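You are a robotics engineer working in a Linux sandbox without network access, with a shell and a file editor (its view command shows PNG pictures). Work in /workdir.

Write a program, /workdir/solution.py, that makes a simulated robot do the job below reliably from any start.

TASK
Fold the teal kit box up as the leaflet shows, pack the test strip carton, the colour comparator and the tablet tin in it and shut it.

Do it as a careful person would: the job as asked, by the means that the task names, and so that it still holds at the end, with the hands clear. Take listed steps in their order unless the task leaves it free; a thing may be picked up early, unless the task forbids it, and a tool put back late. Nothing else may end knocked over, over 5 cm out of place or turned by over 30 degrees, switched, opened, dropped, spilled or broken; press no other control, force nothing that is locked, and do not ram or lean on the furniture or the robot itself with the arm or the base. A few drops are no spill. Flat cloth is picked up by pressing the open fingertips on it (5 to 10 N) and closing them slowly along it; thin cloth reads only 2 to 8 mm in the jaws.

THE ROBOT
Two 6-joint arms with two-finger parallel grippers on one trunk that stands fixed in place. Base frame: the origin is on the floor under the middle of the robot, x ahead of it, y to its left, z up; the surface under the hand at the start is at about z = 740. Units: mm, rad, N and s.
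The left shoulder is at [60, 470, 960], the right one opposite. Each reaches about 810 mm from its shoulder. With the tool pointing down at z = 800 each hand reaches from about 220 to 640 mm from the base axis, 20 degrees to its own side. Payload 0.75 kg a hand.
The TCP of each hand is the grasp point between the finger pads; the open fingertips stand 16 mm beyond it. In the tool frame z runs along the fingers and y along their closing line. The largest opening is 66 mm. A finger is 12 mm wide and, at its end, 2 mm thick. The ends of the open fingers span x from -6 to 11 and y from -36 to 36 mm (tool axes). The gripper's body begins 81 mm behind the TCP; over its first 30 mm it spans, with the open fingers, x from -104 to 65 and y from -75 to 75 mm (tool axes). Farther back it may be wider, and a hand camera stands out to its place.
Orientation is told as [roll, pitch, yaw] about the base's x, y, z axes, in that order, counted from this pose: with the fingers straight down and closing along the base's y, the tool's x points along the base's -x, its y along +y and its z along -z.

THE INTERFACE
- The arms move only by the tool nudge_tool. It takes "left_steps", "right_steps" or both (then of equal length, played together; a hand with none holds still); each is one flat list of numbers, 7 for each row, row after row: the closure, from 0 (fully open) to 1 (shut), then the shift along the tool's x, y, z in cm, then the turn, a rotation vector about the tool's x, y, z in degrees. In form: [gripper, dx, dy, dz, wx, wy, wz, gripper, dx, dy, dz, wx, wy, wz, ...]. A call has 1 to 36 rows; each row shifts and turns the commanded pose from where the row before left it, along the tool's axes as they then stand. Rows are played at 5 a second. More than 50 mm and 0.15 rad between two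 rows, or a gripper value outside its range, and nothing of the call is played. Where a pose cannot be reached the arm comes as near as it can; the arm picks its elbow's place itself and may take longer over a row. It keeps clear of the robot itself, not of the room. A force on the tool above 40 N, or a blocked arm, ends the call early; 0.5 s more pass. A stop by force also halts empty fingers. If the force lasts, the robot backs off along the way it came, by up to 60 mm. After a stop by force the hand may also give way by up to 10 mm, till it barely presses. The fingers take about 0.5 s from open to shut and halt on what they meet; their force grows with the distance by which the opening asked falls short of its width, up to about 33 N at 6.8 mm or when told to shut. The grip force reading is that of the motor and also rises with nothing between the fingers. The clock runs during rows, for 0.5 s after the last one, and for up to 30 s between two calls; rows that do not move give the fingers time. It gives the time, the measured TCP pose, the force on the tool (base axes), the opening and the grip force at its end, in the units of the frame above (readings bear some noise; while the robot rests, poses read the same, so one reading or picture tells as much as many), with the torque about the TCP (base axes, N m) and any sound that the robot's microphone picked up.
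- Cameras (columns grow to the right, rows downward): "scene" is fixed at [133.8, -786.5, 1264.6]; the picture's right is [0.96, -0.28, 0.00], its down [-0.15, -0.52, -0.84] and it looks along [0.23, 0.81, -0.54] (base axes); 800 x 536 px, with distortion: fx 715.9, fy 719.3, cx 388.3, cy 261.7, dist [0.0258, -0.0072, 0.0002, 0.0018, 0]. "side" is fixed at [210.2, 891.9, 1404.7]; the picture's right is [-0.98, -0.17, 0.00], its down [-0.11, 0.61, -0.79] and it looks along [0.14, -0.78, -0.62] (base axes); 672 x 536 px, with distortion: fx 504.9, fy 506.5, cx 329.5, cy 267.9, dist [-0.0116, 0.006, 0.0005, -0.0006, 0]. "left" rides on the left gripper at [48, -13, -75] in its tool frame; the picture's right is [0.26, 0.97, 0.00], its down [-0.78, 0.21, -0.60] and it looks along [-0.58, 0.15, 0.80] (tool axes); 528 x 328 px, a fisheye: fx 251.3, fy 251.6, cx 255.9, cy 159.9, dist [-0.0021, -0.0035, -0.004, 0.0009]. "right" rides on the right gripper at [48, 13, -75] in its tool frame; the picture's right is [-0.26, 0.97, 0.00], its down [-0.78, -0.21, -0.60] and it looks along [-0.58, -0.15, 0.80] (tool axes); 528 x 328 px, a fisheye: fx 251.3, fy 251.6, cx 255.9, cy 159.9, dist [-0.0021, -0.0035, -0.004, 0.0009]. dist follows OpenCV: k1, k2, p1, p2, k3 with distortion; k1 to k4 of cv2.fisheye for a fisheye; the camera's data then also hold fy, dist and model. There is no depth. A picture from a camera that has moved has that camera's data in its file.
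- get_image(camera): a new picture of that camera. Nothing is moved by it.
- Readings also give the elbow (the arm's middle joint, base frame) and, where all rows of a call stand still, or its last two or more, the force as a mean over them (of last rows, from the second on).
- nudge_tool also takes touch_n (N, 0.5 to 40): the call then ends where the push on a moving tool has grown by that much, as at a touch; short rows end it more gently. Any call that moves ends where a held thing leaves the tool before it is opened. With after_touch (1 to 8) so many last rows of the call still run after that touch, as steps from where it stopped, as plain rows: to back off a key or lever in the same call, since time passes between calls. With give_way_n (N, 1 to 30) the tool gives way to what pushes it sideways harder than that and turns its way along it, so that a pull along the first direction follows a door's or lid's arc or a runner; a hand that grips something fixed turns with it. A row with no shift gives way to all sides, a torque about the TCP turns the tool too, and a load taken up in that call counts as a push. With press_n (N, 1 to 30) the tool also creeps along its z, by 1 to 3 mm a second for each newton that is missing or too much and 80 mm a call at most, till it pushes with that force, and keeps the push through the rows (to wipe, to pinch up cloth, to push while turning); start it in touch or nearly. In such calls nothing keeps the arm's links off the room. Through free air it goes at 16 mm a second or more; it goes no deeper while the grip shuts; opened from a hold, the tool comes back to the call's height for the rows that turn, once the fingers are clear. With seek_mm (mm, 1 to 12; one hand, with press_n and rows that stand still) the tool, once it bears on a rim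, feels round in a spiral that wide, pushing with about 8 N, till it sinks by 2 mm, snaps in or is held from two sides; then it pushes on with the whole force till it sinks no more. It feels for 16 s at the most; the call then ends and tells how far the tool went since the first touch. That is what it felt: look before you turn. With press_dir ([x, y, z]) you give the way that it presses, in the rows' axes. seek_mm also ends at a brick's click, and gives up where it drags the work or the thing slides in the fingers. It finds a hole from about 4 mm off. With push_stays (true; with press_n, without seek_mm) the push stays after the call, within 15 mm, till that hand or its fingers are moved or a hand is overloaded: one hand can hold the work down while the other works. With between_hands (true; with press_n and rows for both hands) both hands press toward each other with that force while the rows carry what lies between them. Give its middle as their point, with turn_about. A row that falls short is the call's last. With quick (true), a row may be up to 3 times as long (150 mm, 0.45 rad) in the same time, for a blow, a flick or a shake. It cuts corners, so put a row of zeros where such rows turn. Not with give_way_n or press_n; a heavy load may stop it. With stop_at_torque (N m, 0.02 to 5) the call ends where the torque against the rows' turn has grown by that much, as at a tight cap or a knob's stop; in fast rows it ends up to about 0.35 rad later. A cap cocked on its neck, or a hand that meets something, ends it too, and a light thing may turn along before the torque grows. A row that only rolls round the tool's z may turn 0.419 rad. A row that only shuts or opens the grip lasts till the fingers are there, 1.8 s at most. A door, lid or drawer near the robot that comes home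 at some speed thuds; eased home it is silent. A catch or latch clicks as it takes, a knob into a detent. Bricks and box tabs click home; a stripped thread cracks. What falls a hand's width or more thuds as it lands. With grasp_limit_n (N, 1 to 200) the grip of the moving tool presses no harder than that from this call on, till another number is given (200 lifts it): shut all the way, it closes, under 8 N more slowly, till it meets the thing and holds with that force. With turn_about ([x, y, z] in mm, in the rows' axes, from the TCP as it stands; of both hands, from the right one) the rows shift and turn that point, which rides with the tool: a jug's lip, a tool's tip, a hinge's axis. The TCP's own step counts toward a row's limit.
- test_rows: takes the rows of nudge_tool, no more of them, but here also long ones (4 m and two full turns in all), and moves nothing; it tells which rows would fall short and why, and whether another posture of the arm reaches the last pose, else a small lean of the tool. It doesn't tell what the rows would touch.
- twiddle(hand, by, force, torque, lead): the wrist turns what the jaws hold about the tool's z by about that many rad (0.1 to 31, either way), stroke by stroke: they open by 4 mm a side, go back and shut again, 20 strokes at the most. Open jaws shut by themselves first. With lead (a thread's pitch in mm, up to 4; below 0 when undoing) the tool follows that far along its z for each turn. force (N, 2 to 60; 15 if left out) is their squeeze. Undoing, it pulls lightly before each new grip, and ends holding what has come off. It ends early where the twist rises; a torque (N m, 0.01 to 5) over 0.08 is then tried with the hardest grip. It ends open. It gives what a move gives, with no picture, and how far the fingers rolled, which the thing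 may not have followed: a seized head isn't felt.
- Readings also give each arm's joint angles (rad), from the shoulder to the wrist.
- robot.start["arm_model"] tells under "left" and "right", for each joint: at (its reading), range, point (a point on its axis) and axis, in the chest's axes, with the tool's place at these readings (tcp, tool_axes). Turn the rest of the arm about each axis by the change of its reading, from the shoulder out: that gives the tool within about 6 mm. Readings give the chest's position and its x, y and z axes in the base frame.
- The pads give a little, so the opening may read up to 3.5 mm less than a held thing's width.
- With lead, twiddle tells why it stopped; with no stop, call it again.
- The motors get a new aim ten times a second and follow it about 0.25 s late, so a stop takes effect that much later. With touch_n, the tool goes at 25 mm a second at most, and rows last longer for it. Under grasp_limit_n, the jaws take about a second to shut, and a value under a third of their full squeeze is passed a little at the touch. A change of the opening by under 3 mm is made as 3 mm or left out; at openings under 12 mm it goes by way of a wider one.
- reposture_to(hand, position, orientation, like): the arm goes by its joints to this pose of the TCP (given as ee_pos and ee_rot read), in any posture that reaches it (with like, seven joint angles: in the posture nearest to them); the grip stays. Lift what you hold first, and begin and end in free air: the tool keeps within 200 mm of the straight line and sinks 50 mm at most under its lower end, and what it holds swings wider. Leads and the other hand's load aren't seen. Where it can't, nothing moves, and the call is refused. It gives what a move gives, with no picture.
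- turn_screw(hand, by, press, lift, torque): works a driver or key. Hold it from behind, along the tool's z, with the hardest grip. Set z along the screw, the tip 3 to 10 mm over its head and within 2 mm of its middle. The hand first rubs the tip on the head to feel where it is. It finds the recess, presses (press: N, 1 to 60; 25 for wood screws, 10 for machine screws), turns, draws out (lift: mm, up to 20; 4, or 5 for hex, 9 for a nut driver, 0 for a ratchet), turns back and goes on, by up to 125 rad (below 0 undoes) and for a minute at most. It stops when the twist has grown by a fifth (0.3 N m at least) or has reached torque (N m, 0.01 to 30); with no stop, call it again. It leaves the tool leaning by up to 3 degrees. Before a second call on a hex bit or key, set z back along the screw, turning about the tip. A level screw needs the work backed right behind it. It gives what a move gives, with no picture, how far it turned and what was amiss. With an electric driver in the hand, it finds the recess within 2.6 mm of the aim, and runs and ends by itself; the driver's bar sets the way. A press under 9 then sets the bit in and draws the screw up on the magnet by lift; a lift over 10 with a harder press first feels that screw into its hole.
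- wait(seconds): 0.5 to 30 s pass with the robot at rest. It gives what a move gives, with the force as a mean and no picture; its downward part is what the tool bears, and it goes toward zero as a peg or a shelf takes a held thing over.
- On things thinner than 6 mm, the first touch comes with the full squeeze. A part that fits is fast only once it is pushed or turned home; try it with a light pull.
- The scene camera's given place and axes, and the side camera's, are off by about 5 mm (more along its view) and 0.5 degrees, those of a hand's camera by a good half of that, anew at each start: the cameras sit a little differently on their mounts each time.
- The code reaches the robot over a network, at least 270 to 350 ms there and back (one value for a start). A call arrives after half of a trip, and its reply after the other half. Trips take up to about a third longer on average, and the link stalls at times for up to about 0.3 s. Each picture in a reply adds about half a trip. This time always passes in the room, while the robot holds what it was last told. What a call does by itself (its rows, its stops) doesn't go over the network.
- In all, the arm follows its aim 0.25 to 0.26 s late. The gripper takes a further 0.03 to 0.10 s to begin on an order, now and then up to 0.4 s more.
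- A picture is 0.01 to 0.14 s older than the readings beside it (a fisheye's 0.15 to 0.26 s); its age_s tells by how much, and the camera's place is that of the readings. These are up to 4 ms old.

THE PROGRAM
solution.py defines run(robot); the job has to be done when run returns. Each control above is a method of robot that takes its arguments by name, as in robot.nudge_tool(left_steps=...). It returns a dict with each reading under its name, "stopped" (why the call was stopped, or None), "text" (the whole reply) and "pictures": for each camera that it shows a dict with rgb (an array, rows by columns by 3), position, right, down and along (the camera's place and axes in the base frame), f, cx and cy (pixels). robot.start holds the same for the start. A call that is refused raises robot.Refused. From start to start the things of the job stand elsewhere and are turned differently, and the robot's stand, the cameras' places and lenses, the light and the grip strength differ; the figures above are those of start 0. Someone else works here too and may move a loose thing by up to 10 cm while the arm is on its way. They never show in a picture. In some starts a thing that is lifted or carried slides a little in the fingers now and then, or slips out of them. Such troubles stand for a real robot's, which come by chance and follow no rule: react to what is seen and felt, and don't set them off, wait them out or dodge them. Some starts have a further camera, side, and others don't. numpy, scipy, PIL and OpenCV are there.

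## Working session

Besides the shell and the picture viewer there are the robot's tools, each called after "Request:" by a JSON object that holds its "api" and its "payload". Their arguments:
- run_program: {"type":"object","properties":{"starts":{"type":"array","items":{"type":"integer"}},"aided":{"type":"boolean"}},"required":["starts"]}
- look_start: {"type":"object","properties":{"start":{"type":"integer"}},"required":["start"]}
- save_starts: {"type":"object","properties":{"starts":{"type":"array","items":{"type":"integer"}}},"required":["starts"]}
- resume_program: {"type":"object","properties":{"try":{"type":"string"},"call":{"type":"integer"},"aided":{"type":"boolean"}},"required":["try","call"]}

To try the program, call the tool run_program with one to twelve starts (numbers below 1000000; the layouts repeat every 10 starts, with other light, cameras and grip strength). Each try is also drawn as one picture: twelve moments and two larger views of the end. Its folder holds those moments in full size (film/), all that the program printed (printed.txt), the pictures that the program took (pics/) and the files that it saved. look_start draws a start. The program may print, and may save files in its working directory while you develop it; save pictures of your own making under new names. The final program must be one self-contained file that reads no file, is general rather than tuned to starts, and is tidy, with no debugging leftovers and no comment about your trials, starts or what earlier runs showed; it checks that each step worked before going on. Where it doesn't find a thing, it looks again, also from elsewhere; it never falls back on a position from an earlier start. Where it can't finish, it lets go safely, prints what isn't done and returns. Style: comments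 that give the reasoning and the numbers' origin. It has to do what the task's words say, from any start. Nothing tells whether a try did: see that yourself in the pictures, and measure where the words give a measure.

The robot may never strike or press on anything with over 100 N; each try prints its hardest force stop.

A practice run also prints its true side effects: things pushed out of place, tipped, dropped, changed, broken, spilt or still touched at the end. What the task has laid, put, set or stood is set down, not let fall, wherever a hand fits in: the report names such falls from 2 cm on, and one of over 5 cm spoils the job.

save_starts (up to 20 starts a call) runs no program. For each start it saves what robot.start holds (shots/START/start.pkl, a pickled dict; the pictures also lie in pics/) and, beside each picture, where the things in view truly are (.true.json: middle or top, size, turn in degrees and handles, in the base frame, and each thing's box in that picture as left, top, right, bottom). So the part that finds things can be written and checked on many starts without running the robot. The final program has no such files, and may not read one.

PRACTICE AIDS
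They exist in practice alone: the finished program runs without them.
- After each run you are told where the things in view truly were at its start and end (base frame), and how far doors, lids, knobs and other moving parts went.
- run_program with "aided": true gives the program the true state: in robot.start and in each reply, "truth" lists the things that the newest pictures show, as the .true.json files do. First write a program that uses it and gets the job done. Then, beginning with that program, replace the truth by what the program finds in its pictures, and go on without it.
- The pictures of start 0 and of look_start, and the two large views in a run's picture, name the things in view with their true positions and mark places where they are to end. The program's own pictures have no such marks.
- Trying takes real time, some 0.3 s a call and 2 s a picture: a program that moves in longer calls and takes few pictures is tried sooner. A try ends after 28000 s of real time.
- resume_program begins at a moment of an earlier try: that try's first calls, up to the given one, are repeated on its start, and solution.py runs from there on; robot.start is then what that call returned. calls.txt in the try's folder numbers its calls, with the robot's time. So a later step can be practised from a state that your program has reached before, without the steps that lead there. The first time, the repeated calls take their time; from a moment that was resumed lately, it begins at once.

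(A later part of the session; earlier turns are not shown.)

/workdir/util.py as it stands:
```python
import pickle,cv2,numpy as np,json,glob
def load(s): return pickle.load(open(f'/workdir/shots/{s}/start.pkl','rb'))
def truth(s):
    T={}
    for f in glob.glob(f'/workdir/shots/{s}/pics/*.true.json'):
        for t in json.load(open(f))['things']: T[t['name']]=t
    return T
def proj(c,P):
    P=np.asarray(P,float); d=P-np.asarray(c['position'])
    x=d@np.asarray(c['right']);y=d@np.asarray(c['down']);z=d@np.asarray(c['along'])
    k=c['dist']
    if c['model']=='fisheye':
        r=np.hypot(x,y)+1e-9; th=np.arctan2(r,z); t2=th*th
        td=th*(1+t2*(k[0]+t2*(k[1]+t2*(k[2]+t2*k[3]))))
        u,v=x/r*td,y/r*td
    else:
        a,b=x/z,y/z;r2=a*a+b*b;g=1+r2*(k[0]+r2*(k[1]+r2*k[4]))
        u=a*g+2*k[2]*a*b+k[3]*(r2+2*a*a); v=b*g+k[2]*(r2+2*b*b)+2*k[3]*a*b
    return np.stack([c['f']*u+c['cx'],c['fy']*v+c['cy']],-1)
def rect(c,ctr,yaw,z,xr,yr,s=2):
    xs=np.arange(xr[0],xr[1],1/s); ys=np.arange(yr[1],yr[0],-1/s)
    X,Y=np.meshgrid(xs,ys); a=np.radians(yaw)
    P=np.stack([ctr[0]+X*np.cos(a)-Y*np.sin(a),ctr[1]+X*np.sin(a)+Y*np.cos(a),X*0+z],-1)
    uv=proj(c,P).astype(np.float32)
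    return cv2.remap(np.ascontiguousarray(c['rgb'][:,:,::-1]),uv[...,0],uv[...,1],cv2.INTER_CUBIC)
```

View /workdir/v/a.png

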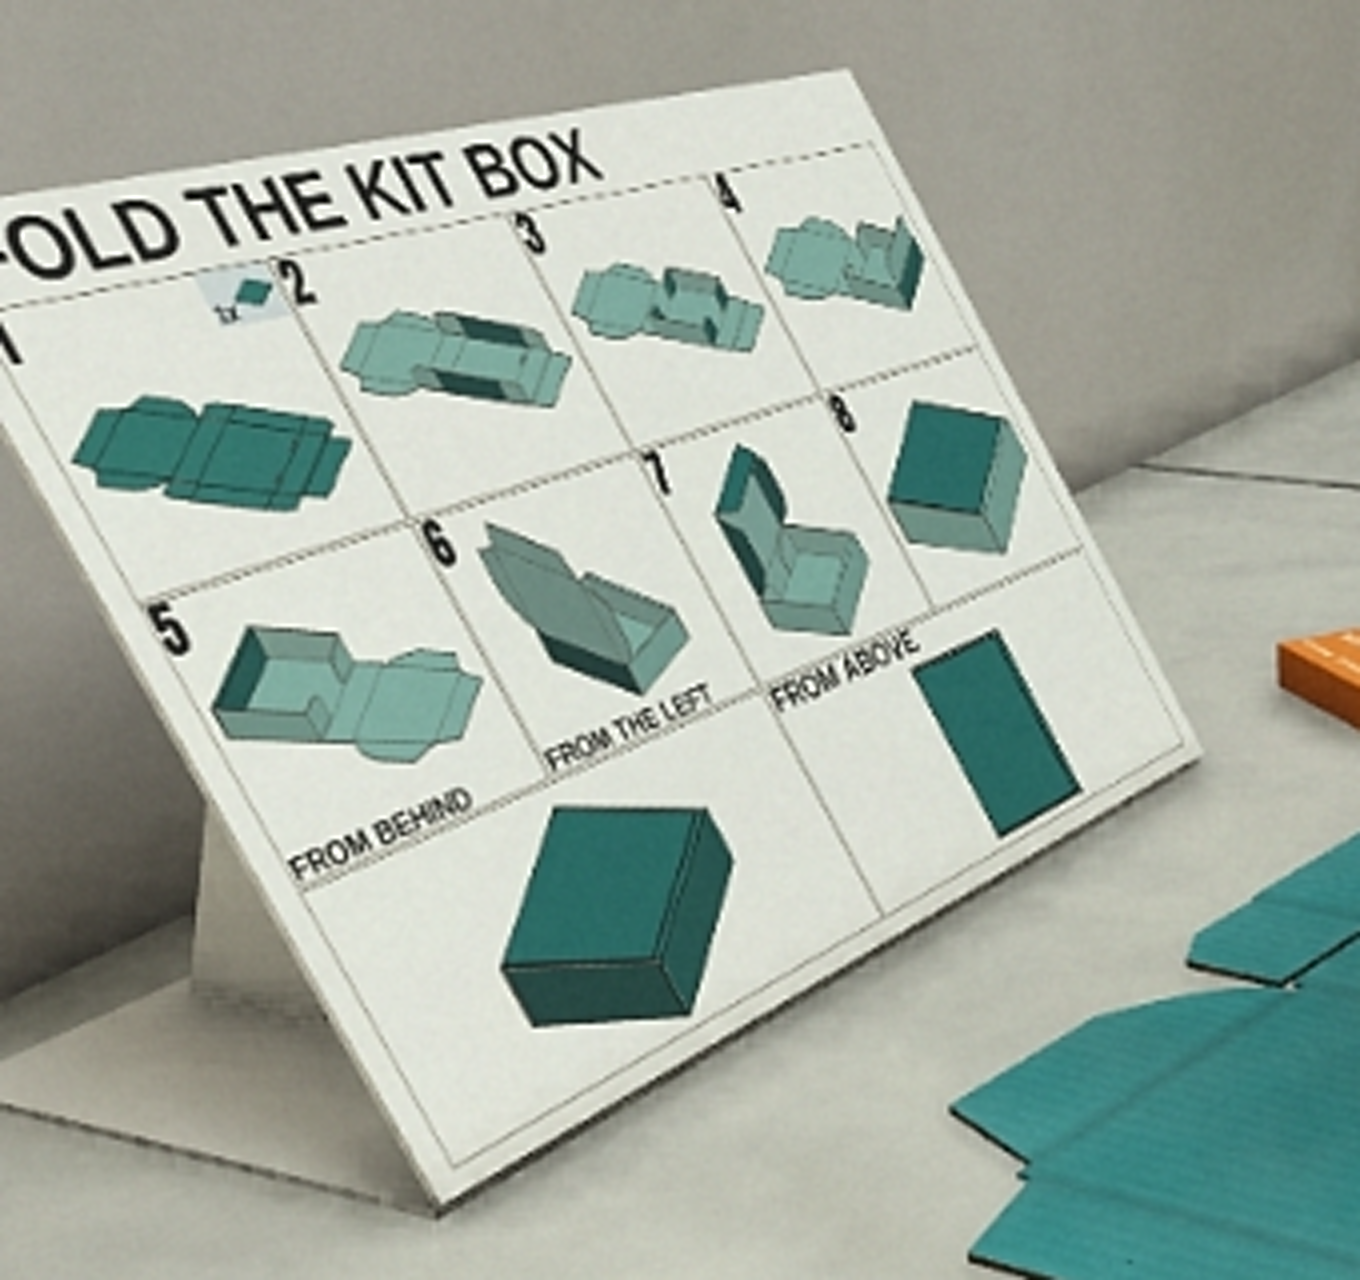

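View /workdir/v/b.png

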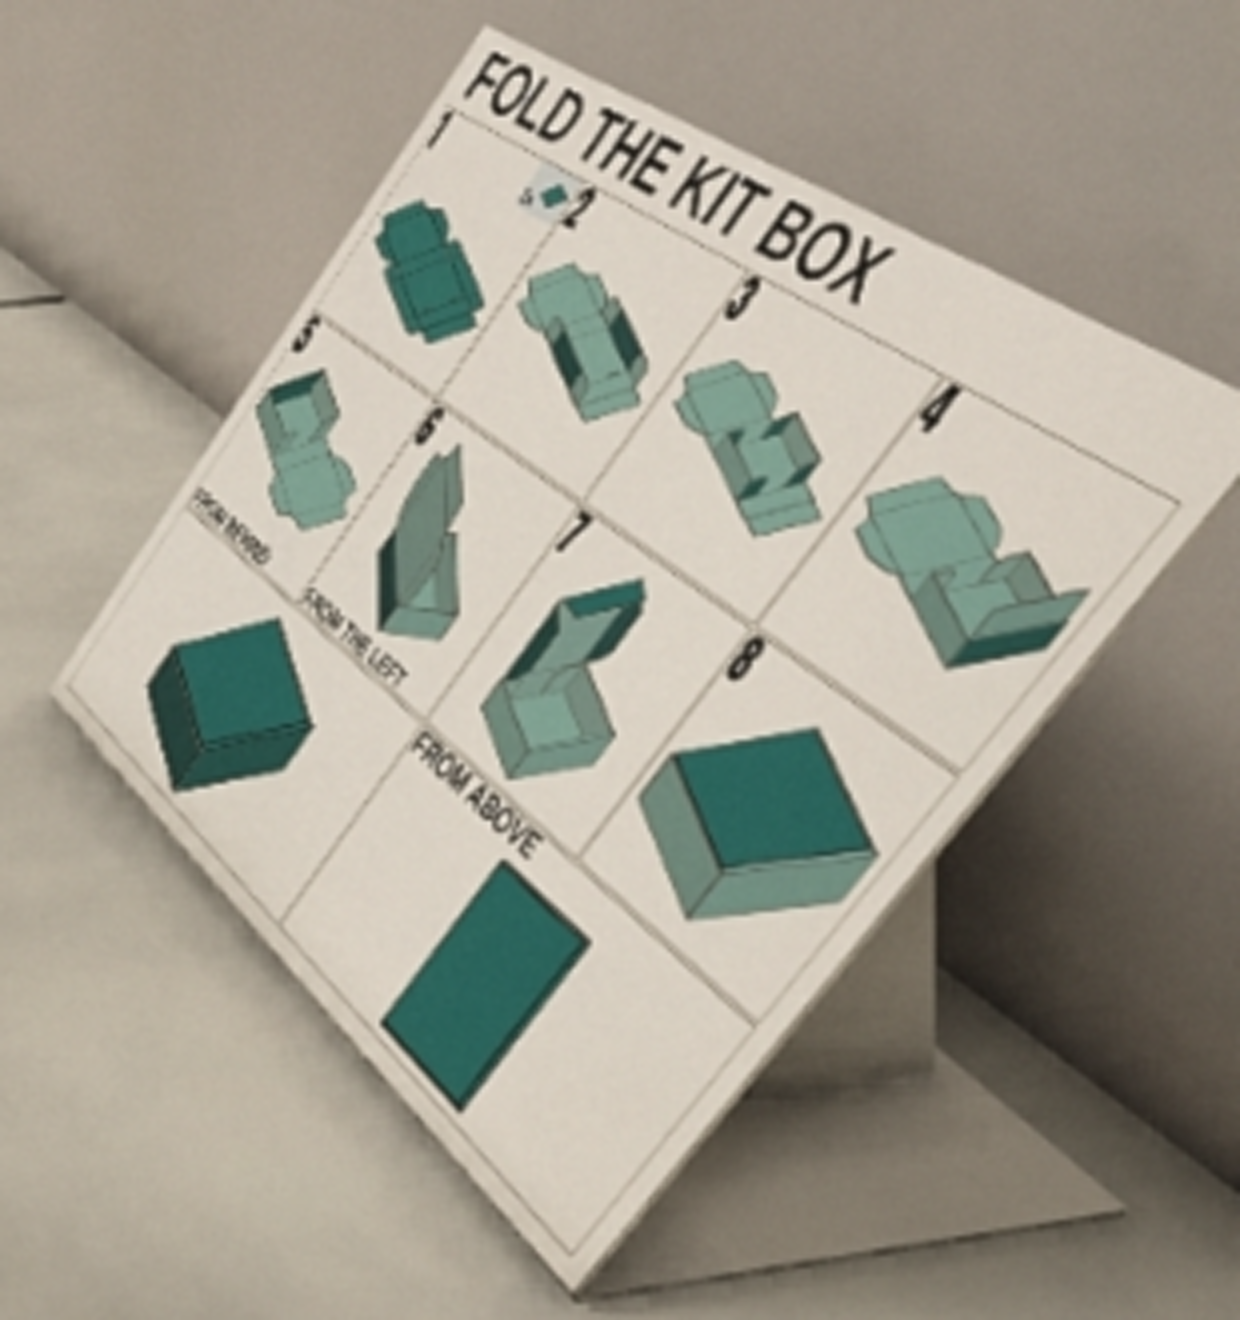

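View /workdir/v/c.png

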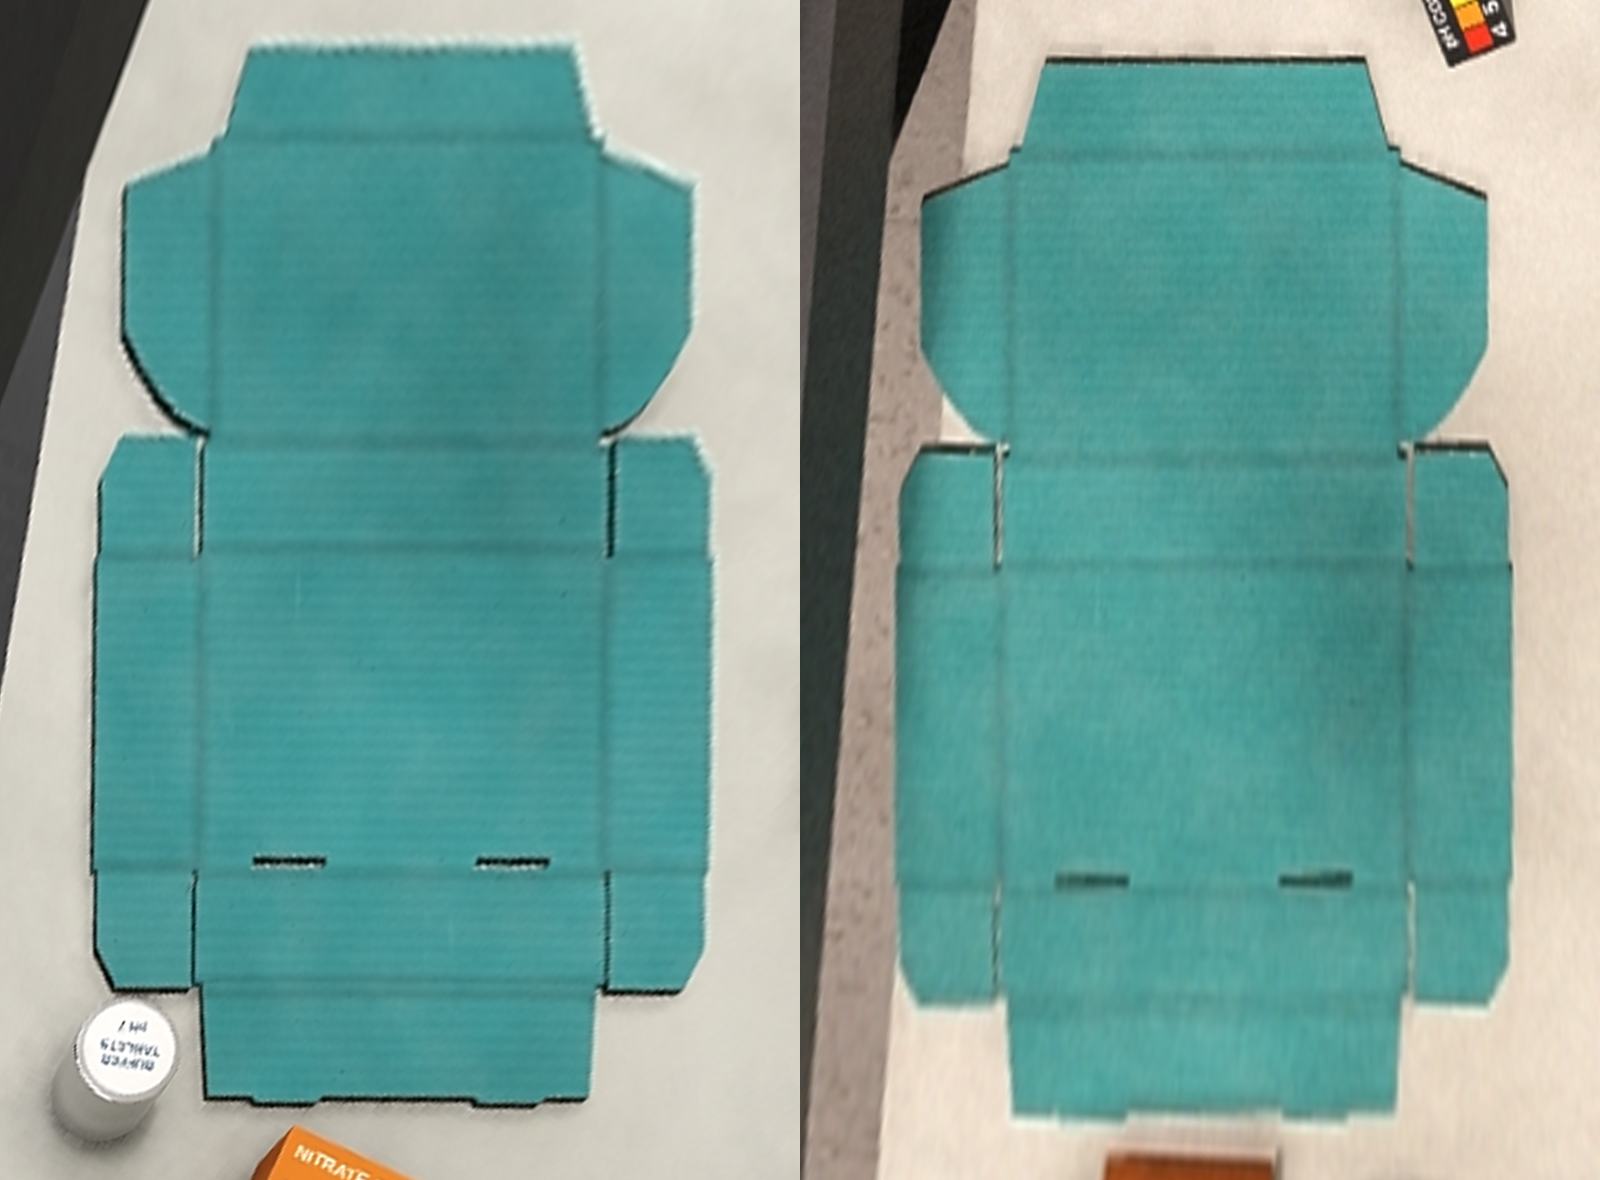

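```bash
cd /workdir; python3 -c "
from util import *
o=[]
for s in range(10):
  d=load(s);T=truth(s)
  ims=[rect(d['pictures'][c],(0,0),0,740,(0,900),(-700,700),0.4) for c in ('scene','side')]
  im=np.maximum(ims[0],ims[1]).copy()
  for x in range(0,900,100): cv2.line(im,(int(x*.4),0),(int(x*.4),560),(255,128,0),1)
  for y in range(-700,700,100): cv2.line(im,(0,int((700-y)*.4)),(360,int((700-y)*.4)),(255,128,0) if y else (0,0,255),1)
  for y in (470,-470): cv2.circle(im,(24,int((700-y)*.4)),240,(0,255,255),1)
  o.append(im)
cv2.imwrite('v/c.png',np.vstack([np.hstack(o[:5]),np.hstack(o[5:])]))
"
cat > solution.py <<'E'
import numpy as np, time, os
def run(robot):
    print(os.getcwd(), os.listdir('.'), [m for m in dir(robot) if not m.startswith('_')])
    print(robot.start.keys())
    def show(r):
        print({k:v for k,v in r.items() if k not in('pictures','text','truth')}, list(r.get('pictures',{})))
    t=time.time()
    r=robot.nudge_tool(right_steps=[0,0,0,0,0,0,0]); print(r['text']); show(r); print(time.time()-t)
    for i in range(2):
        r=robot.nudge_tool(right_steps=[0,0,0,0,0,0,0]); print(r['right_ee_pos'],r['right_ee_rot'],r['time_s'],time.time()-t)
    for i in range(3):
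        r=robot.nudge_tool(right_steps=[0,0,0,2,0,0,0]*2); print(r['right_ee_pos'],r['right_ee_rot'],r['right_contact_force'],r['time_s'],time.time()-t)
    for i in range(3):
        r=robot.nudge_tool(right_steps=[0,0,0,-2,0,0,0]*2); print(r['right_ee_pos'],r['right_ee_rot'],r['right_contact_force'],r['time_s'],time.time()-t)
    for i in range(6):
        r=robot.nudge_tool(right_steps=[0,0,0.2,0,0,0,0]); print(r['right_ee_pos'],r['right_ee_rot'],r['right_contact_force'],r['time_s'],time.time()-t)
    r=robot.test_rows(right_steps=[0,-50,0,0,0,0,0]); print(r)
    r=robot.get_image(camera='scene'); show(r); print(r['text'],time.time()-t)
    r=robot.wait(seconds=1); show(r)
E
```

```text
(no output)
```

View /workdir/v/c.png

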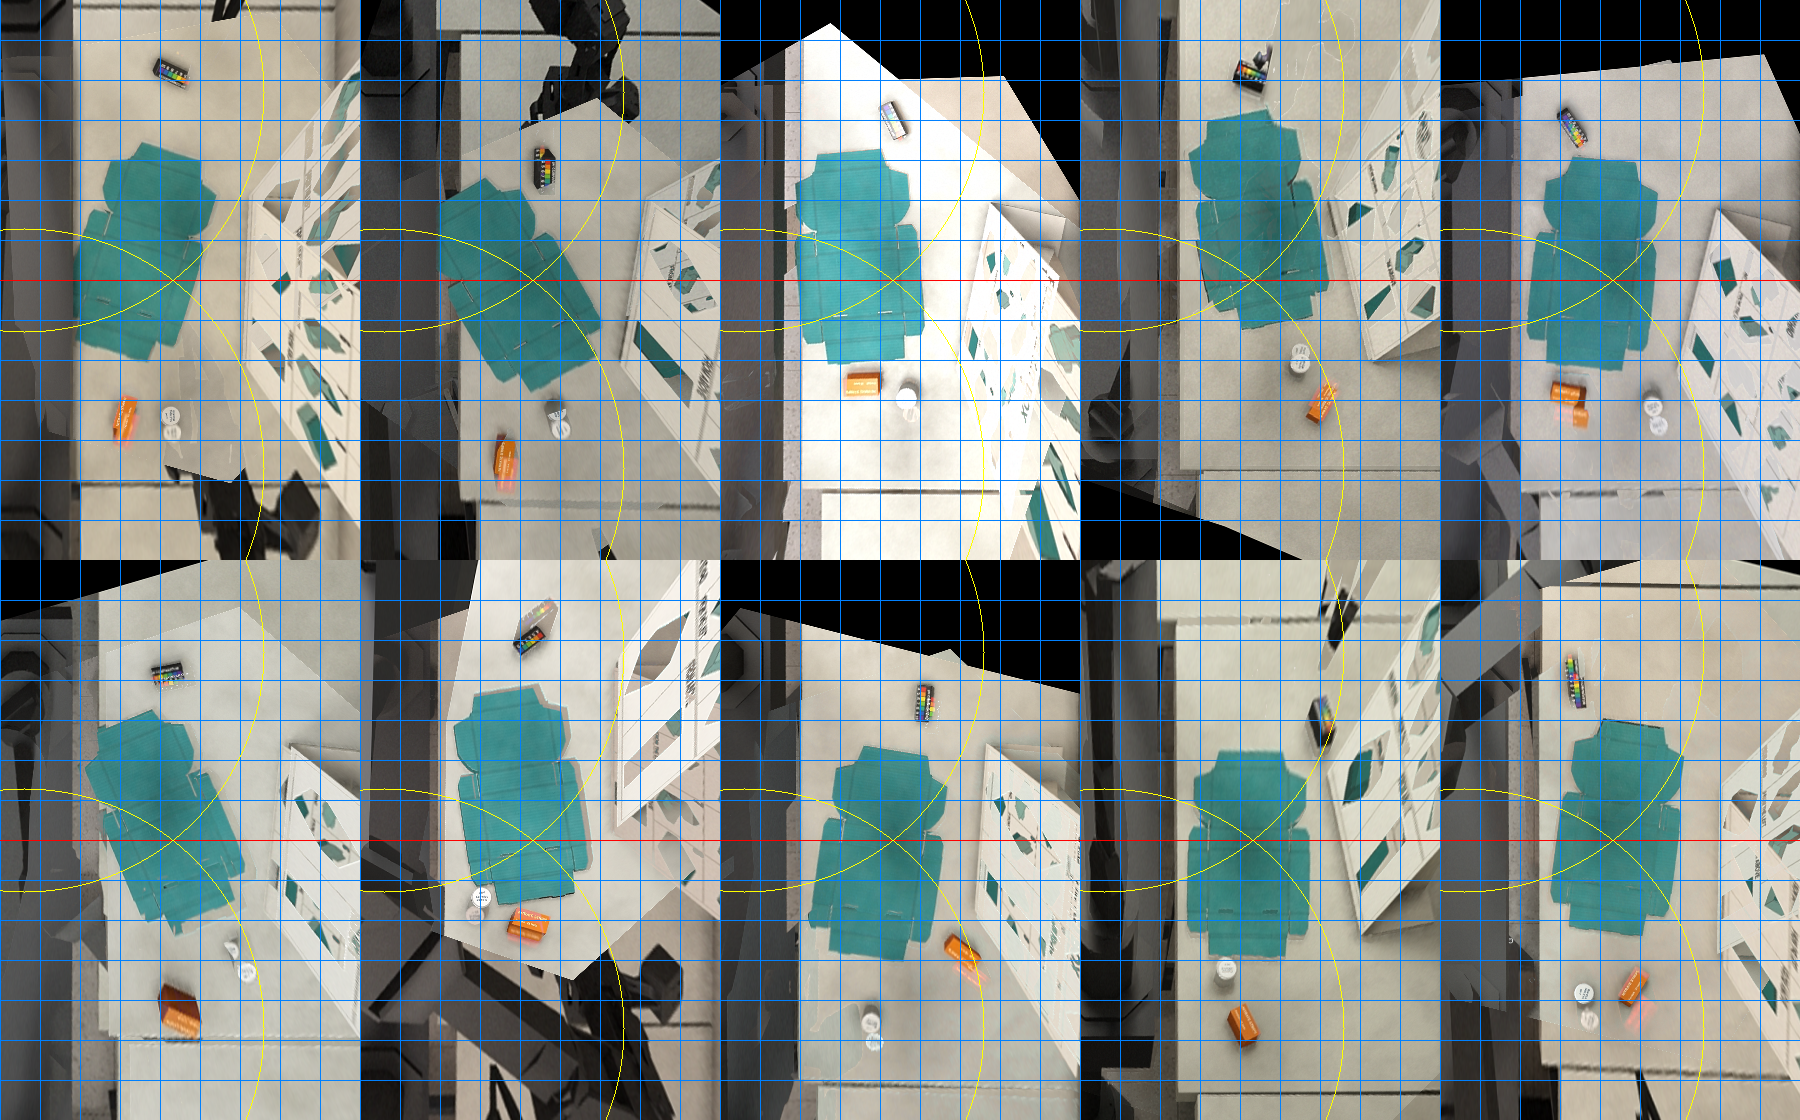

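Request:
{"api": "run_program", "payload": {"starts": [0], "aided": true}}

```text
start 0: the program ran to its end; ended at 20 s after 18 calls; force stops 0; side effects: none; picture: runs/002_start0/film.png
truly, at the start (base frame, mm): teal kit box middle [334.0, 2.0, 741.0], turned -17.0 degrees; test strip carton middle [312.0, -346.0, 750.0], turned 74.0 degrees; teal kit box inside top [334.0, 4.0, 743.0], turned -17.0 degrees; colour comparator middle [425.0, 517.0, 751.0], turned 155.0 degrees; tablet tin middle [423.0, -353.0, 750.0], turned -89.0 degrees; teal kit box lid middle [395.0, 204.0, 741.0], turned to 0.0 degrees (shut 90.0, open 0.0); teal kit box back wall middle [365.0, 106.0, 741.0], turned to -0.0 degrees (shut 90.0, open 0.0); teal kit box left lid wing middle [284.0, 242.0, 741.0], turned to 0.0 degrees (shut 90.0, open 0.0); teal kit box right lid wing middle [509.0, 173.0, 741.0], turned to 0.0 degrees (shut 90.0, open 0.0); teal kit box lid flap middle [424.0, 298.0, 741.0], turned to 0.0 degrees (shut 90.0, open 0.0); teal kit box left back ear middle [243.0, 143.0, 741.0], turned to 0.0 degrees (shut 90.0, open 0.0); teal kit box right back ear middle [487.0, 68.0, 741.0], turned to 0.0 degrees (shut 90.0, open 0.0); teal kit box wall top middle [293.0, -130.0, 741.0], turned to -0.0 degrees (shut 90.0, open 0.0); teal kit box inner wall middle [284.0, -158.0, 741.0], turned to -0.0 degrees (shut 90.0, open 0.0); teal kit box front wall middle [302.0, -101.0, 741.0], turned to -0.0 degrees (shut 90.0, open 0.0); teal kit box left side middle [211.0, 40.0, 741.0], turned to 0.0 degrees (shut 90.0, open 0.0)
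truly, at the end (base frame, mm): teal kit box middle [334.0, 2.0, 741.0], turned -17.0 degrees; test strip carton middle [312.0, -346.0, 750.0], turned 74.0 degrees; teal kit box inside top [334.0, 4.0, 743.0], turned -17.0 degrees; colour comparator middle [425.0, 517.0, 751.0], turned 155.0 degrees; tablet tin middle [423.0, -353.0, 750.0], turned -89.0 degrees; teal kit box lid middle [395.0, 204.0, 741.0], turned to 0.0 degrees (shut 90.0, open 0.0); teal kit box back wall middle [365.0, 106.0, 741.0], turned to -0.0 degrees (shut 90.0, open 0.0); teal kit box left lid wing middle [284.0, 242.0, 741.0], turned to 0.0 degrees (shut 90.0, open 0.0); teal kit box right lid wing middle [509.0, 173.0, 741.0], turned to 0.0 degrees (shut 90.0, open 0.0); teal kit box lid flap middle [424.0, 298.0, 741.0], turned to 0.0 degrees (shut 90.0, open 0.0); teal kit box left back ear middle [243.0, 143.0, 741.0], turned to 0.0 degrees (shut 90.0, open 0.0); teal kit box right back ear middle [487.0, 68.0, 741.0], turned to 0.0 degrees (shut 90.0, open 0.0); teal kit box wall top middle [293.0, -130.0, 741.0], turned to -0.0 degrees (shut 90.0, open 0.0); teal kit box front wall middle [302.0, -101.0, 741.0], turned to -0.0 degrees (shut 90.0, open 0.0); teal kit box inner wall middle [284.0, -158.0, 741.0], turned to -0.0 degrees (shut 90.0, open 0.0); teal kit box left side middle [211.0, 40.0, 741.0], turned to 0.0 degrees (shut 90.0, open 0.0)
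truly, parts that move: teal kit box lid turns from 90 (shut) to 0 (open) degrees: 0 at the start, 0 to 0 on the way, 0 at the end; teal kit box back wall turns from 90 (shut) to 0 (open) degrees: -0 at the start, -0 to -0 on the way, -0 at the end; teal kit box left lid wing turns from 90 (shut) to 0 (open) degrees: 0 at the start, 0 to 0 on the way, 0 at the end; teal kit box right lid wing turns from 90 (shut) to 0 (open) degrees: 0 at the start, 0 to 0 on the way, 0 at the end; teal kit box lid flap turns from 90 (shut) to 0 (open) degrees: 0 at the start, 0 to 0 on the way, 0 at the end; teal kit box left back ear turns from 90 (shut) to 0 (open) degrees: 0 at the start, 0 to 0 on the way, 0 at the end; teal kit box right back ear turns from 90 (shut) to 0 (open) degrees: 0 at the start, 0 to 0 on the way, 0 at the end; teal kit box wall top turns from 90 (shut) to 0 (open) degrees: -0 at the start, -0 to -0 on the way, -0 at the end
: 'turns', 'axis': [-0.29, -0.96, 0.0], 'pivot': [488.0, 176.0, 741.0], 'now': 0.0, 'shut_open': [90.0, 0.0]}, {'name': 'teal kit box lid flap', 'centre': [424.0, 298.0, 741.0], 'handles': [[429.0, 313.0, 741.0]], 'moves': 'turns', 'axis': [0.96, -0.29, 0.0], 'pivot': [418.0, 277.0, 741.0], 'now': 0.0, 'shut_open': [90.0, 0.0]}, {'name': 'teal kit box left back ear', 'centre': [243.0, 143.0, 741.0], 'handles': [[259.0, 161.0, 741.0]], 'moves': 'turns', 'axis': [0.96, -0.29, 0.0], 'pivot': [233.0, 115.0, 741.0], 'now': 0.0, 'shut_open': [90.0, 0.0]}, {'name': 'teal kit box right back ear', 'centre': [487.0, 68.0, 741.0], 'handles': [[490.0, 91.0, 741.0]], 'moves': 'turns', 'axis': [0.96, -0.29, 0.0], 'pivot': [480.0, 39.0, 741.0], 'now': 0.0, 'shut_open': [90.0, 0.0]}, {'name': 'teal kit box wall top', 'centre': [293.0, -130.0, 741.0], 'moves':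 'turns', 'axis': [-0.96, 0.29, 0.0], 'pivot': [294.0, -126.0, 741.0], 'now': -0.0, 'shut_open': [90.0, 0.0]}, {'name': 'teal kit box front wall', 'centre': [302.0, -101.0, 741.0], 'moves': 'turns', 'axis': [-0.96, 0.29, 0.0], 'pivot': [310.0, -76.0, 741.0], 'now': -0.0, 'shut_open': [90.0, 0.0]}, {'name': 'teal kit box inner wall', 'centre': [284.0, -158.0, 741.0], 'handles': [[279.0, -175.0, 741.0]], 'moves': 'turns', 'axis': [-0.96, 0.29, 0.0], 'pivot': [292.0, -133.0, 741.0], 'now': -0.0, 'shut_open': [90.0, 0.0]}, {'name': 'teal kit box left side', 'centre': [211.0, 40.0, 741.0], 'moves': 'turns', 'axis': [0.29, 0.96, 0.0], 'pivot': [236.0, 32.0, 741.0], 'now': 0.0, 'shut_open': [90.0, 0.0]}], 'pictures': {}}
{'stopped': None, 'taken': ''} ['scene']
taken 12.138867139816284
{'stopped': None, 'time_s': 20.1, 'left_ee_pos': [380.3, 171.1, 966.8], 'left_ee_rot': [0.016, 0.018, -0.004], 'left_contact_force': [-1.3, 0.9, 0.0], 'left_mean force': [-0.75, 1.18, -0.14], 'left_moment': [-0.03, -0.02, 0.02], 'left_grip_width': 66.0, 'left_grasp_force': 0.1, 'left_joint angles': [0.75, 0.314, 0.0, 1.461, 0.002, 1.391, 0.747], 'left_elbow': [169.0, 368.0, 1227.0], 'right_ee_pos': [322.2, -138.4, 1048.2], 'right_ee_rot': [-0.014, 0.01, 0.003], 'right_contact_force': [-4.5, -6.6, -3.1], 'right_mean force': [-4.41, -7.02, -3.34], 'right_moment': [0.1, -0.08, 0.1], 'right_grip_width': 66.0, 'right_grasp_force': 0.0, 'right_joint angles': [0.902, 0.23, 0.0, 1.309, 0.0, 1.621, 0.897], 'right_elbow': [138.3, -371.1, 1238.0], 'chest position': [0.1, -0.0, 960.1], 'chest axes': [[1.0, 0.0, 0.0], [0.0, 1.0, 0.0], [0.0, 0.0, 1.0]]} []
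```

```bash
cd /workdir; ls -R runs | head -40; cut -c1-420 runs/002_start0/printed.txt | head -60; cat runs/002_start0/calls.txt | cut -c1-200 | head -8
```

```text
runs:
002_start0

runs/002_start0:
calls.txt
film
film.png
pics
printed.txt
solution.py

runs/002_start0/film:
00_0s.png
01_0s.png
02_6s.png
03_6s.png
04_11s.png
05_11s.png
06_16s.png
07_16s.png
08_18s.png
09_18s.png
10_20s.png
11_20s.png

runs/002_start0/pics:
000_left.json
000_left.png
000_right.json
000_right.png
000_scene.json
000_scene.png
000_side.json
000_side.png
020_scene.json
020_scene.png
/workdir/runs/002_start0 ['.link', 'solution.py', 'printed.txt', 'pics'] ['Refused', 'start']
dict_keys(['stopped', 'text', 'time_s', 'left_ee_pos', 'left_ee_rot', 'left_contact_force', 'left_moment', 'left_grip_width', 'left_grasp_force', 'left_joint angles', 'left_elbow', 'right_ee_pos', 'right_ee_rot', 'right_contact_force', 'right_moment', 'right_grip_width', 'right_grasp_force', 'right_joint angles', 'right_elbow', 'chest position', 'chest axes', 'truth', 'pictures', 'arm_model'])
time_s: 0.9
left_ee_pos: [380.0, 171.4, 966.5]
left_ee_rot: [0.016, 0.018, -0.004]
left_contact_force: [-2.4, 2.6, -0.3]
left_mean force: [-2.26, 1.92, -0.98]
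left_moment: [-0.04, -0.06, -0.06]
left_grip_width: 66.0
left_grasp_force: 0.1
left_joint angles: [0.75, 0.312, 0.0, 1.464, 0.002, 1.391, 0.747]
left_elbow: [169.0, 368.0, 1227.0]
right_ee_pos: [321.0, -147.6, 1047.0]
right_ee_rot: [-0.017, 0.014, 0.003]
right_contact_force: [-2.7, -3.2, -1.0]
right_mean force: [-1.42, -2.41, -1.26]
right_moment: [0.11, -0.07, 0.03]
right_grip_width: 66.0
right_grasp_force: 0.0
right_joint angles: [0.89, 0.206, 0.0, 1.347, 0.0, 1.611, 0.885]
right_elbow: [134.9, -377.2, 1242.0]
right joints allow a turn about the tool's z of: [2.094, -3.84]
chest position: [0.1, -0.0, 960.1]
chest axes: [[1.0, 0.0, 0.0], [0.0, 1.0, 0.0], [0.0, 0.0, 1.0]]
{'stopped': None, 'time_s': 0.9, 'left_ee_pos': [380.0, 171.4, 966.5], 'left_ee_rot': [0.016, 0.018, -0.004], 'left_contact_force': [-2.4, 2.6, -0.3], 'left_mean force': [-2.26, 1.92, -0.98], 'left_moment': [-0.04, -0.06, -0.06], 'left_grip_width': 66.0, 'left_grasp_force': 0.1, 'left_joint angles': [0.75, 0.312, 0.0, 1.464, 0.002, 1.391, 0.747], 'left_elbow': [169.0, 368.0, 1227.0], 'right_ee_pos': [321.0, -147.6, 1
0.4936094284057617
[321.0, -147.6, 1047.0] [-0.017, 0.014, 0.003] 2.0 1.0409433841705322
[321.0, -147.6, 1047.1] [-0.017, 0.014, 0.003] 3.0 1.582021713256836
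[321.4, -147.1, 1013.1] [-0.011, 0.007, 0.003] [0.5, 0.5, 3.6] 4.3 2.3508856296539307
[321.1, -147.5, 972.9] [-0.011, 0.007, 0.003] [1.2, 0.5, 2.9] 5.6 2.987884044647217
[320.4, -148.1, 933.3] [-0.011, 0.007, 0.003] [0.5, -0.3, 2.6] 6.9 4.249321460723877
[318.5, -150.8, 958.9] [-0.035, 0.026, 0.003] [0.4, 1.0, -3.2] 8.2 4.945937871932983
[319.9, -149.0, 998.7] [-0.031, 0.024, 0.004] [-0.1, 0.9, -3.6] 9.4 5.995923280715942
[321.1, -147.9, 1038.4] [-0.031, 0.024, 0.004] [-0.1, 1.1, -3.8] 10.8 6.883579969406128
[321.7, -147.0, 1041.6] [-0.028, 0.021, 0.003] [-1.1, -1.7, -4.0] 11.8 7.78950309753418
[322.1, -146.0, 1044.2] [-0.023, 0.017, 0.004] [-2.6, -4.5, -4.7] 12.9 8.335582971572876
[321.8, -144.3, 1046.4] [-0.018, 0.014, 0.004] [-4.3, -7.1, -3.5] 14.0 8.819092750549316
[321.7, -142.2, 1047.6] [-0.016, 0.012, 0.003] [-5.6, -7.1, -3.0] 15.1 9.55065107345581
[321.3, -140.7, 1047.2] [-0.016, 0.012, 0.003] [-4.4, -7.1, -3.5] 16.3 10.123719453811646
[322.1, -138.8, 1048.0] [-0.016, 0.012, 0.003] [-4.9, -7.3, -3.5] 17.3 10.987507820129395
{'stopped': None, 'text': 'right hand would fall short: row 1 (row 1: the arm is stretched; short by 352.0 mm and 0.0 rad; no clear posture reaches the last pose from here)', 'right hand would fall short': 'row 1 (row 1: the arm is stretched; short by 352.0 mm and 0.0 rad; no clear posture reaches the last pose from here)', 'truth': [{'name': 'teal kit box', 'centre': [334.0, 2.0, 741.0], 'size': [203.0, 163.0, 3.0],
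{'stopped': None, 'taken': ''} ['scene']
taken 12.138867139816284
{'stopped': None, 'time_s': 20.1, 'left_ee_pos': [380.3, 171.1, 966.8], 'left_ee_rot': [0.016, 0.018, -0.004], 'left_contact_force': [-1.3, 0.9, 0.0], 'left_mean force': [-0.75, 1.18, -0.14], 'left_moment': [-0.03, -0.02, 0.02], 'left_grip_width': 66.0, 'left_grasp_force': 0.1, 'left_joint angles': [0.75, 0.314, 0.0, 1.461, 0.002, 1.391, 0.747], 'left_elbow': [169.0, 368.0, 1227.0], 'right_ee_pos': [322.2, -138.4, 10
1 0.9 s nudge_tool
2 2.0 s nudge_tool
3 3.0 s nudge_tool
4 4.3 s nudge_tool
5 5.6 s nudge_tool
6 6.9 s nudge_tool
7 8.2 s nudge_tool
8 9.4 s nudge_tool
```

```bash
mkdir -p /workdir/dev; cd /workdir/dev; cat > kin.py <<'E'
import numpy as np, cv2
from scipy.spatial.transform import Rotation
SIDE = {'left': 1, 'right': -1}
def rot(v): return cv2.Rodrigues(np.asarray(v, float))[0]
def rotvec(R): return Rotation.from_matrix(R).as_rotvec()
def rx(a): return rot([a,0,0])
def ry(a): return rot([0,a,0])
def rz(a): return rot([0,0,a])
def unit(v): v=np.asarray(v,float); return v/np.linalg.norm(v)
DOWN = np.diag([-1., 1., -1.])
def rpy2R(r): return Rotation.from_euler('xyz', r).as_matrix() @ DOWN
def R2rpy(R): return Rotation.from_matrix(R @ DOWN).as_euler('xyz')
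UP,OFF,FORE,HAND=305.94,0.19740,300.,200.
QLO=np.array([-3.054,-1.815,0.035,-3.054,-1.8326,-3.054]); QHI=np.array([3.054,1.2217,3.1067,3.054,2.199,3.054])
def fk(side,q,full=False):
    s=SIDE[side]; sh=np.array([60,470.*s,960]); A=rz(-s*q[0])
    el=sh+A@ry(q[1]+OFF)@[0,0,UP]; F=A@ry(q[1]+q[2]); wr=el+F@[0,0,FORE]
    R=F@rz(-s*q[3])@ry(q[4])@rz(-s*q[5])
    p=wr+R[:,2]*HAND
    return (p,R,el,wr) if full else (p,R)
def ik(side,p,R,near=None):
    s=SIDE[side]; w=np.asarray(p)-R[:,2]*HAND-[60,470.*s,960]
    az=np.arctan2(w[1],w[0]); r=np.hypot(w[0],w[1]); d=np.linalg.norm(w)
    dd=min(d,UP+FORE-1e-3); a=np.arctan2(r,w[2])
    u=a-np.arccos((UP*UP+dd*dd-FORE*FORE)/(2*UP*dd)); f=a+np.arccos((FORE*FORE+dd*dd-UP*UP)/(2*FORE*dd))
    M=(rz(az)@ry(f)).T@R
    b=np.arccos(np.clip(M[2,2],-1,1)); a1=np.arctan2(M[1,2],M[0,2]); a2=np.arctan2(M[2,1],-M[2,0])
    wrap=lambda x:(x+np.pi)%(2*np.pi)-np.pi
    c=[np.array([-s*az,u-OFF,f-u+OFF,wrap(-s*(a1+k*np.pi)),b*(1-2*k),wrap(-s*(a2+k*np.pi))]) for k in (0,1)]
    if near is None: return c[0],d
    return min(c,key=lambda q:np.abs(q-near).sum()),d
def tool(z,y):
    z=unit(z); y=np.asarray(y,float); y=unit(y-z*(y@z)); return np.stack([np.cross(y,z),y,z],1)
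E
python3 -c "
import sys; sys.path.append('..')
from util import *; from kin import *
for s in (0,3,8):
  d=load(s)
  for side in SIDE:
    m=d['arm_model'][side]; q=np.delete(m['at'],2); p,R=fk(side,q)
    print(np.round(p-m['tcp']-[0,0,960],2),np.abs(R-np.array(m['tool_axes']).T).max().round(4),np.abs(R-rpy2R(d[side+'_ee_rot'])).max().round(4), np.round(ik(side,p,R)[0]-q,4), np.round(m['axis'][4],2),np.round(m['axis'][6],2))
"
```

```text
[ 0.22 -0.33 -0.41] 0.001 0.0003 [ 0.  0. -0. -0.  0. -0.] [-0.72  0.67  0.2 ] [ 0.02 -0.01  1.  ]
[ 0.25  0.33 -0.42] 0.0009 0.0018 [ 0.  0.  0. -0. -0.  0.] [0.63 0.78 0.02] [-0.01 -0.02 -1.  ]
[ 0.28 -0.31 -0.33] 0.0009 0.002 [ 0.  0. -0.  0.  0. -0.] [-0.77  0.62  0.18] [ 0.02 -0.01  1.  ]
[ 0.17  0.31 -0.43] 0.0009 0.0014 [ 0. -0.  0.  0.  0.  0.] [ 0.7   0.7  -0.13] [-0.02 -0.02 -1.  ]
[ 0.11 -0.27 -0.53] 0.001 0.0015 [-0.  0. -0. -0.  0.  0.] [-0.56  0.82 -0.1 ] [ 0.01 -0.02  1.  ]
[ 0.29  0.25 -0.26] 0.0009 0.0015 [ 0.  0.  0. -0. -0.  0.] [ 0.9   0.43 -0.09] [-0.02 -0.01 -1.  ]
```

```bash
cd /workdir/dev; cat > bot0.py <<'E'
import pickle, os, sys
sys.path.insert(0,'/workdir/dev'); sys.path.insert(0,'/workdir')
from kin import *
np.set_printoptions(precision=1,suppress=True,linewidth=200)
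LOG=open('log.txt','w')
def log(*a): print(*a,file=LOG,flush=True)
SHORT={'left side':'LS','right side':'RS','left front ear':'LFE','right front ear':'RFE','left back ear':'LBE','right back ear':'RBE','front wall':'FW','wall top':'WT','inner wall':'IW','back wall':'BW','lid':'LID','left lid wing':'LW','right lid wing':'RW','lid flap':'FL'}
class Bot:
    def __init__(s,robot,resume=None):
        s.robot=robot; s.r=robot.start; s.n=0; s.rec=[]; s.T={}
        s.cmd={h:(np.array(s.r[h+'_ee_pos']),rpy2R(s.r[h+'_ee_rot']),0.) for h in SIDE}
        if resume:
            run,n=resume
            e=[e for e in pickle.load(open(f'/workdir/runs/{run}/rec.pkl','rb')) if e['n']==n][-1]
            s.cmd=e['cmd']; s.n=n; s.T=e['T']
        s.note(s.r)
    def note(s,r,tag=''):
        if 'time_s' in r: s.r=r
        for t in r.get('truth',[]): s.T[t['name'].replace('teal kit box ','')]=t
        s.fresh=[t['name'].replace('teal kit box ','') for t in r.get('truth',[])]
        s.rec.append(dict(n=s.n,tag=tag,cmd=dict(s.cmd),T=dict(s.T),r={k:v for k,v in s.r.items() if k not in('pictures','text','truth')},pics=r.get('pictures')))
        pickle.dump(s.rec,open('rec.pkl','wb'))
    def box(s):
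        t=s.T['teal kit box']; return np.array([t['centre'][0],t['centre'][1],740.]),rz(np.radians(t['yaw']))
    def angles(s):
        t=s.T['teal kit box']
        return ' '.join(f"{v}={s.T[k]['now']:.0f}" for k,v in SHORT.items() if k in s.fresh and abs(s.T[k]['now'])>.4)+f" box={t['centre']},{t['yaw']},{t['tilt']}"
    def pose(s,h): return np.array(s.r[h+'_ee_pos']),rpy2R(s.r[h+'_ee_rot'])
    def look(s,*cams,tag=''):
        out={}
        for c in cams:
            r=s.robot.get_image(camera=c); s.n+=1; s.note(r,tag); out.update(r['pictures'])
        return out
    def move(s,tag='',step=40,**kw):
        """left=/right=: list of (p,R,grip) waypoints"""
        paths={h:kw.pop(h) for h in SIDE if h in kw}
        m=max(len(p) for p in paths.values()); seq={h:[] for h in paths}; cur={h:s.cmd[h] for h in paths}
        for i in range(m):
            tg={h:p[min(i,len(p)-1)] for h,p in paths.items()}
            n=int(max(1,*[np.ceil(max(np.linalg.norm(tg[h][0]-cur[h][0])/step,np.linalg.norm(rotvec(cur[h][1].T@tg[h][1]))/.14)) for h in paths]))
            for h in paths:
                p0,R0,g0=cur[h]; w=rotvec(R0.T@tg[h][1])
                seq[h]+=[(p0+(np.array(tg[h][0])-p0)*k/n,R0@rot(w*k/n),g0+(tg[h][2]-g0)*k/n) for k in range(1,n+1)]
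                cur[h]=seq[h][-1]
        N=len(next(iter(seq.values())))
        for a in range(0,N,36):
            args={}
            for h in paths:
                rows=[]
                for p,R,g in seq[h][a:a+36]:
                    q,d=ik(h,p,R)
                    if d>604: log('  !reach',h,round(d))
                    p0,R0,_=s.cmd[h]
                    rows+=[float(np.clip(g,0,1)),*(R0.T@(p-p0)/10).tolist(),*np.degrees(rotvec(R0.T@R)).tolist()]
                    s.cmd[h]=(p,R,g)
                args[h+'_steps']=rows
            r=s.robot.nudge_tool(**args,**kw); s.n+=1; s.note(r,tag)
            if r['stopped']: log('  STOP',r['stopped'])
        log(s.n,tag,*[f"{h[0]}: p={s.pose(h)[0]} e={s.pose(h)[0]-s.cmd[h][0]} F={np.array(s.r[h+'_contact_force'])} w={s.r[h+'_grip_width']}" for h in paths],s.angles())
        return s.r
E
cat > /workdir/solution.py <<'E'
import sys; sys.path.insert(0,'/workdir/dev')
from bot0 import *
def run(robot):
    b=Bot(robot); rng=np.random.default_rng(0)
    o,B=b.box()
    for h in ('right','left'):
        s=SIDE[h]; other='left' if h=='right' else 'right'
        b.move(**{other:[(np.array([330,-s*380,950.]),DOWN,0)]})
        for i in range(14):
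            p=np.array([rng.uniform(270,420),s*rng.uniform(20,200)+60*(s>0),rng.uniform(800,900)])
            az=np.arctan2(p[1]-470*s,p[0]-60)
            R=rz(az+rng.uniform(-.4,.4))@ry(-rng.uniform(-.1,.7))@DOWN@rz(rng.uniform(-1.2,1.2))
            b.move(**{h:[(p,R,float(i%2))]})
            b.look(h)
            if i%4==0: b.look('scene')
E
```

```text
(no output)
```

Request:
{"api": "run_program", "payload": {"starts": [2], "aided": true}}

```text
start 2: the program ran to its end; ended at 86 s after 66 calls; force stops 0; side effects: none; picture: runs/003_start2/film.png
truly, at the start (base frame, mm): teal kit box middle [346.0, -6.0, 741.0], turned 5.0 degrees; test strip carton middle [358.0, -247.0, 750.0], turned -178.0 degrees; teal kit box inside top [346.0, -4.0, 743.0], turned 5.0 degrees; colour comparator middle [433.0, 404.0, 751.0], turned 116.0 degrees; tablet tin middle [469.0, -274.0, 750.0], turned 74.0 degrees; teal kit box inner wall middle [360.0, -173.0, 741.0], turned to -0.0 degrees (shut 90.0, open 0.0); teal kit box wall top middle [358.0, -144.0, 741.0], turned to -0.0 degrees (shut 90.0, open 0.0); teal kit box front wall middle [355.0, -114.0, 741.0], turned to -0.0 degrees (shut 90.0, open 0.0); teal kit box back wall middle [337.0, 102.0, 741.0], turned to -0.0 degrees (shut 90.0, open 0.0); teal kit box lid middle [328.0, 204.0, 741.0], turned to 0.0 degrees (shut 90.0, open 0.0); teal kit box left front ear middle [227.0, -124.0, 741.0], turned to -0.0 degrees (shut 90.0, open 0.0); teal kit box right front ear middle [483.0, -103.0, 741.0], turned to -0.0 degrees (shut 90.0, open 0.0); teal kit box left back ear middle [209.0, 90.0, 741.0], turned to 0.0 degrees (shut 90.0, open 0.0); teal kit box right back ear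 middle [465.0, 112.0, 741.0], turned to 0.0 degrees (shut 90.0, open 0.0); teal kit box left lid wing middle [211.0, 198.0, 741.0], turned to 0.0 degrees (shut 90.0, open 0.0); teal kit box right lid wing middle [445.0, 218.0, 741.0], turned to 0.0 degrees (shut 90.0, open 0.0)
truly, at the end (base frame, mm): teal kit box middle [346.0, -6.0, 741.0], turned 5.0 degrees; test strip carton middle [358.0, -247.0, 750.0], turned -178.0 degrees; teal kit box inside top [346.0, -4.0, 743.0], turned 5.0 degrees; colour comparator middle [433.0, 404.0, 751.0], turned 116.0 degrees; tablet tin middle [469.0, -274.0, 750.0], turned 74.0 degrees; teal kit box lid middle [328.0, 204.0, 741.0], turned to 0.0 degrees (shut 90.0, open 0.0); teal kit box lid flap middle [320.0, 303.0, 741.0], turned to 0.0 degrees (shut 90.0, open 0.0); teal kit box right lid wing middle [445.0, 218.0, 741.0], turned to 0.0 degrees (shut 90.0, open 0.0); teal kit box left lid wing middle [211.0, 198.0, 741.0], turned to 0.0 degrees (shut 90.0, open 0.0); teal kit box back wall middle [337.0, 102.0, 741.0], turned to -0.0 degrees (shut 90.0, open 0.0); teal kit box left front ear middle [227.0, -124.0, 741.0], turned to -0.0 degrees (shut 90.0, open 0.0); teal kit box right back ear middle [465.0, 112.0, 741.0], turned to 0.0 degrees (shut 90.0, open 0.0); teal kit box left back ear middle [209.0, 90.0, 741.0], turned to 0.0 degrees (shut 90.0, open 0.0); teal kit box left side middle [218.0, -17.0, 741.0], turned to 0.0 degrees (shut 90.0, open 0.0); teal kit box inner wall middle [360.0, -173.0, 741.0], turned to -0.0 degrees (shut 90.0, open 0.0); teal kit box wall top middle [358.0, -144.0, 741.0], turned to -0.0 degrees (shut 90.0, open 0.0)
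truly, parts that move: teal kit box inner wall turns from 90 (shut) to 0 (open) degrees: -0 at the start, -0 to -0 on the way, -0 at the end; teal kit box wall top turns from 90 (shut) to 0 (open) degrees: -0 at the start, -0 to -0 on the way, -0 at the end; teal kit box front wall turns from 90 (shut) to 0 (open) degrees: -0 at the start, -0 to -0 on the way, -0 at the end; teal kit box back wall turns from 90 (shut) to 0 (open) degrees: -0 at the start, -0 to -0 on the way, -0 at the end; teal kit box lid turns from 90 (shut) to 0 (open) degrees: 0 at the start, 0 to 0 on the way, 0 at the end; teal kit box left front ear turns from 90 (shut) to 0 (open) degrees: -0 at the start, -0 to -0 on the way, -0 at the end; teal kit box right front ear turns from 90 (shut) to 0 (open) degrees: -0 at the start, -0 to -0 on the way, -0 at the end; teal kit box left back ear turns from 90 (shut) to 0 (open) degrees: 0 at the start, 0 to 0 on the way, 0 at the end
```

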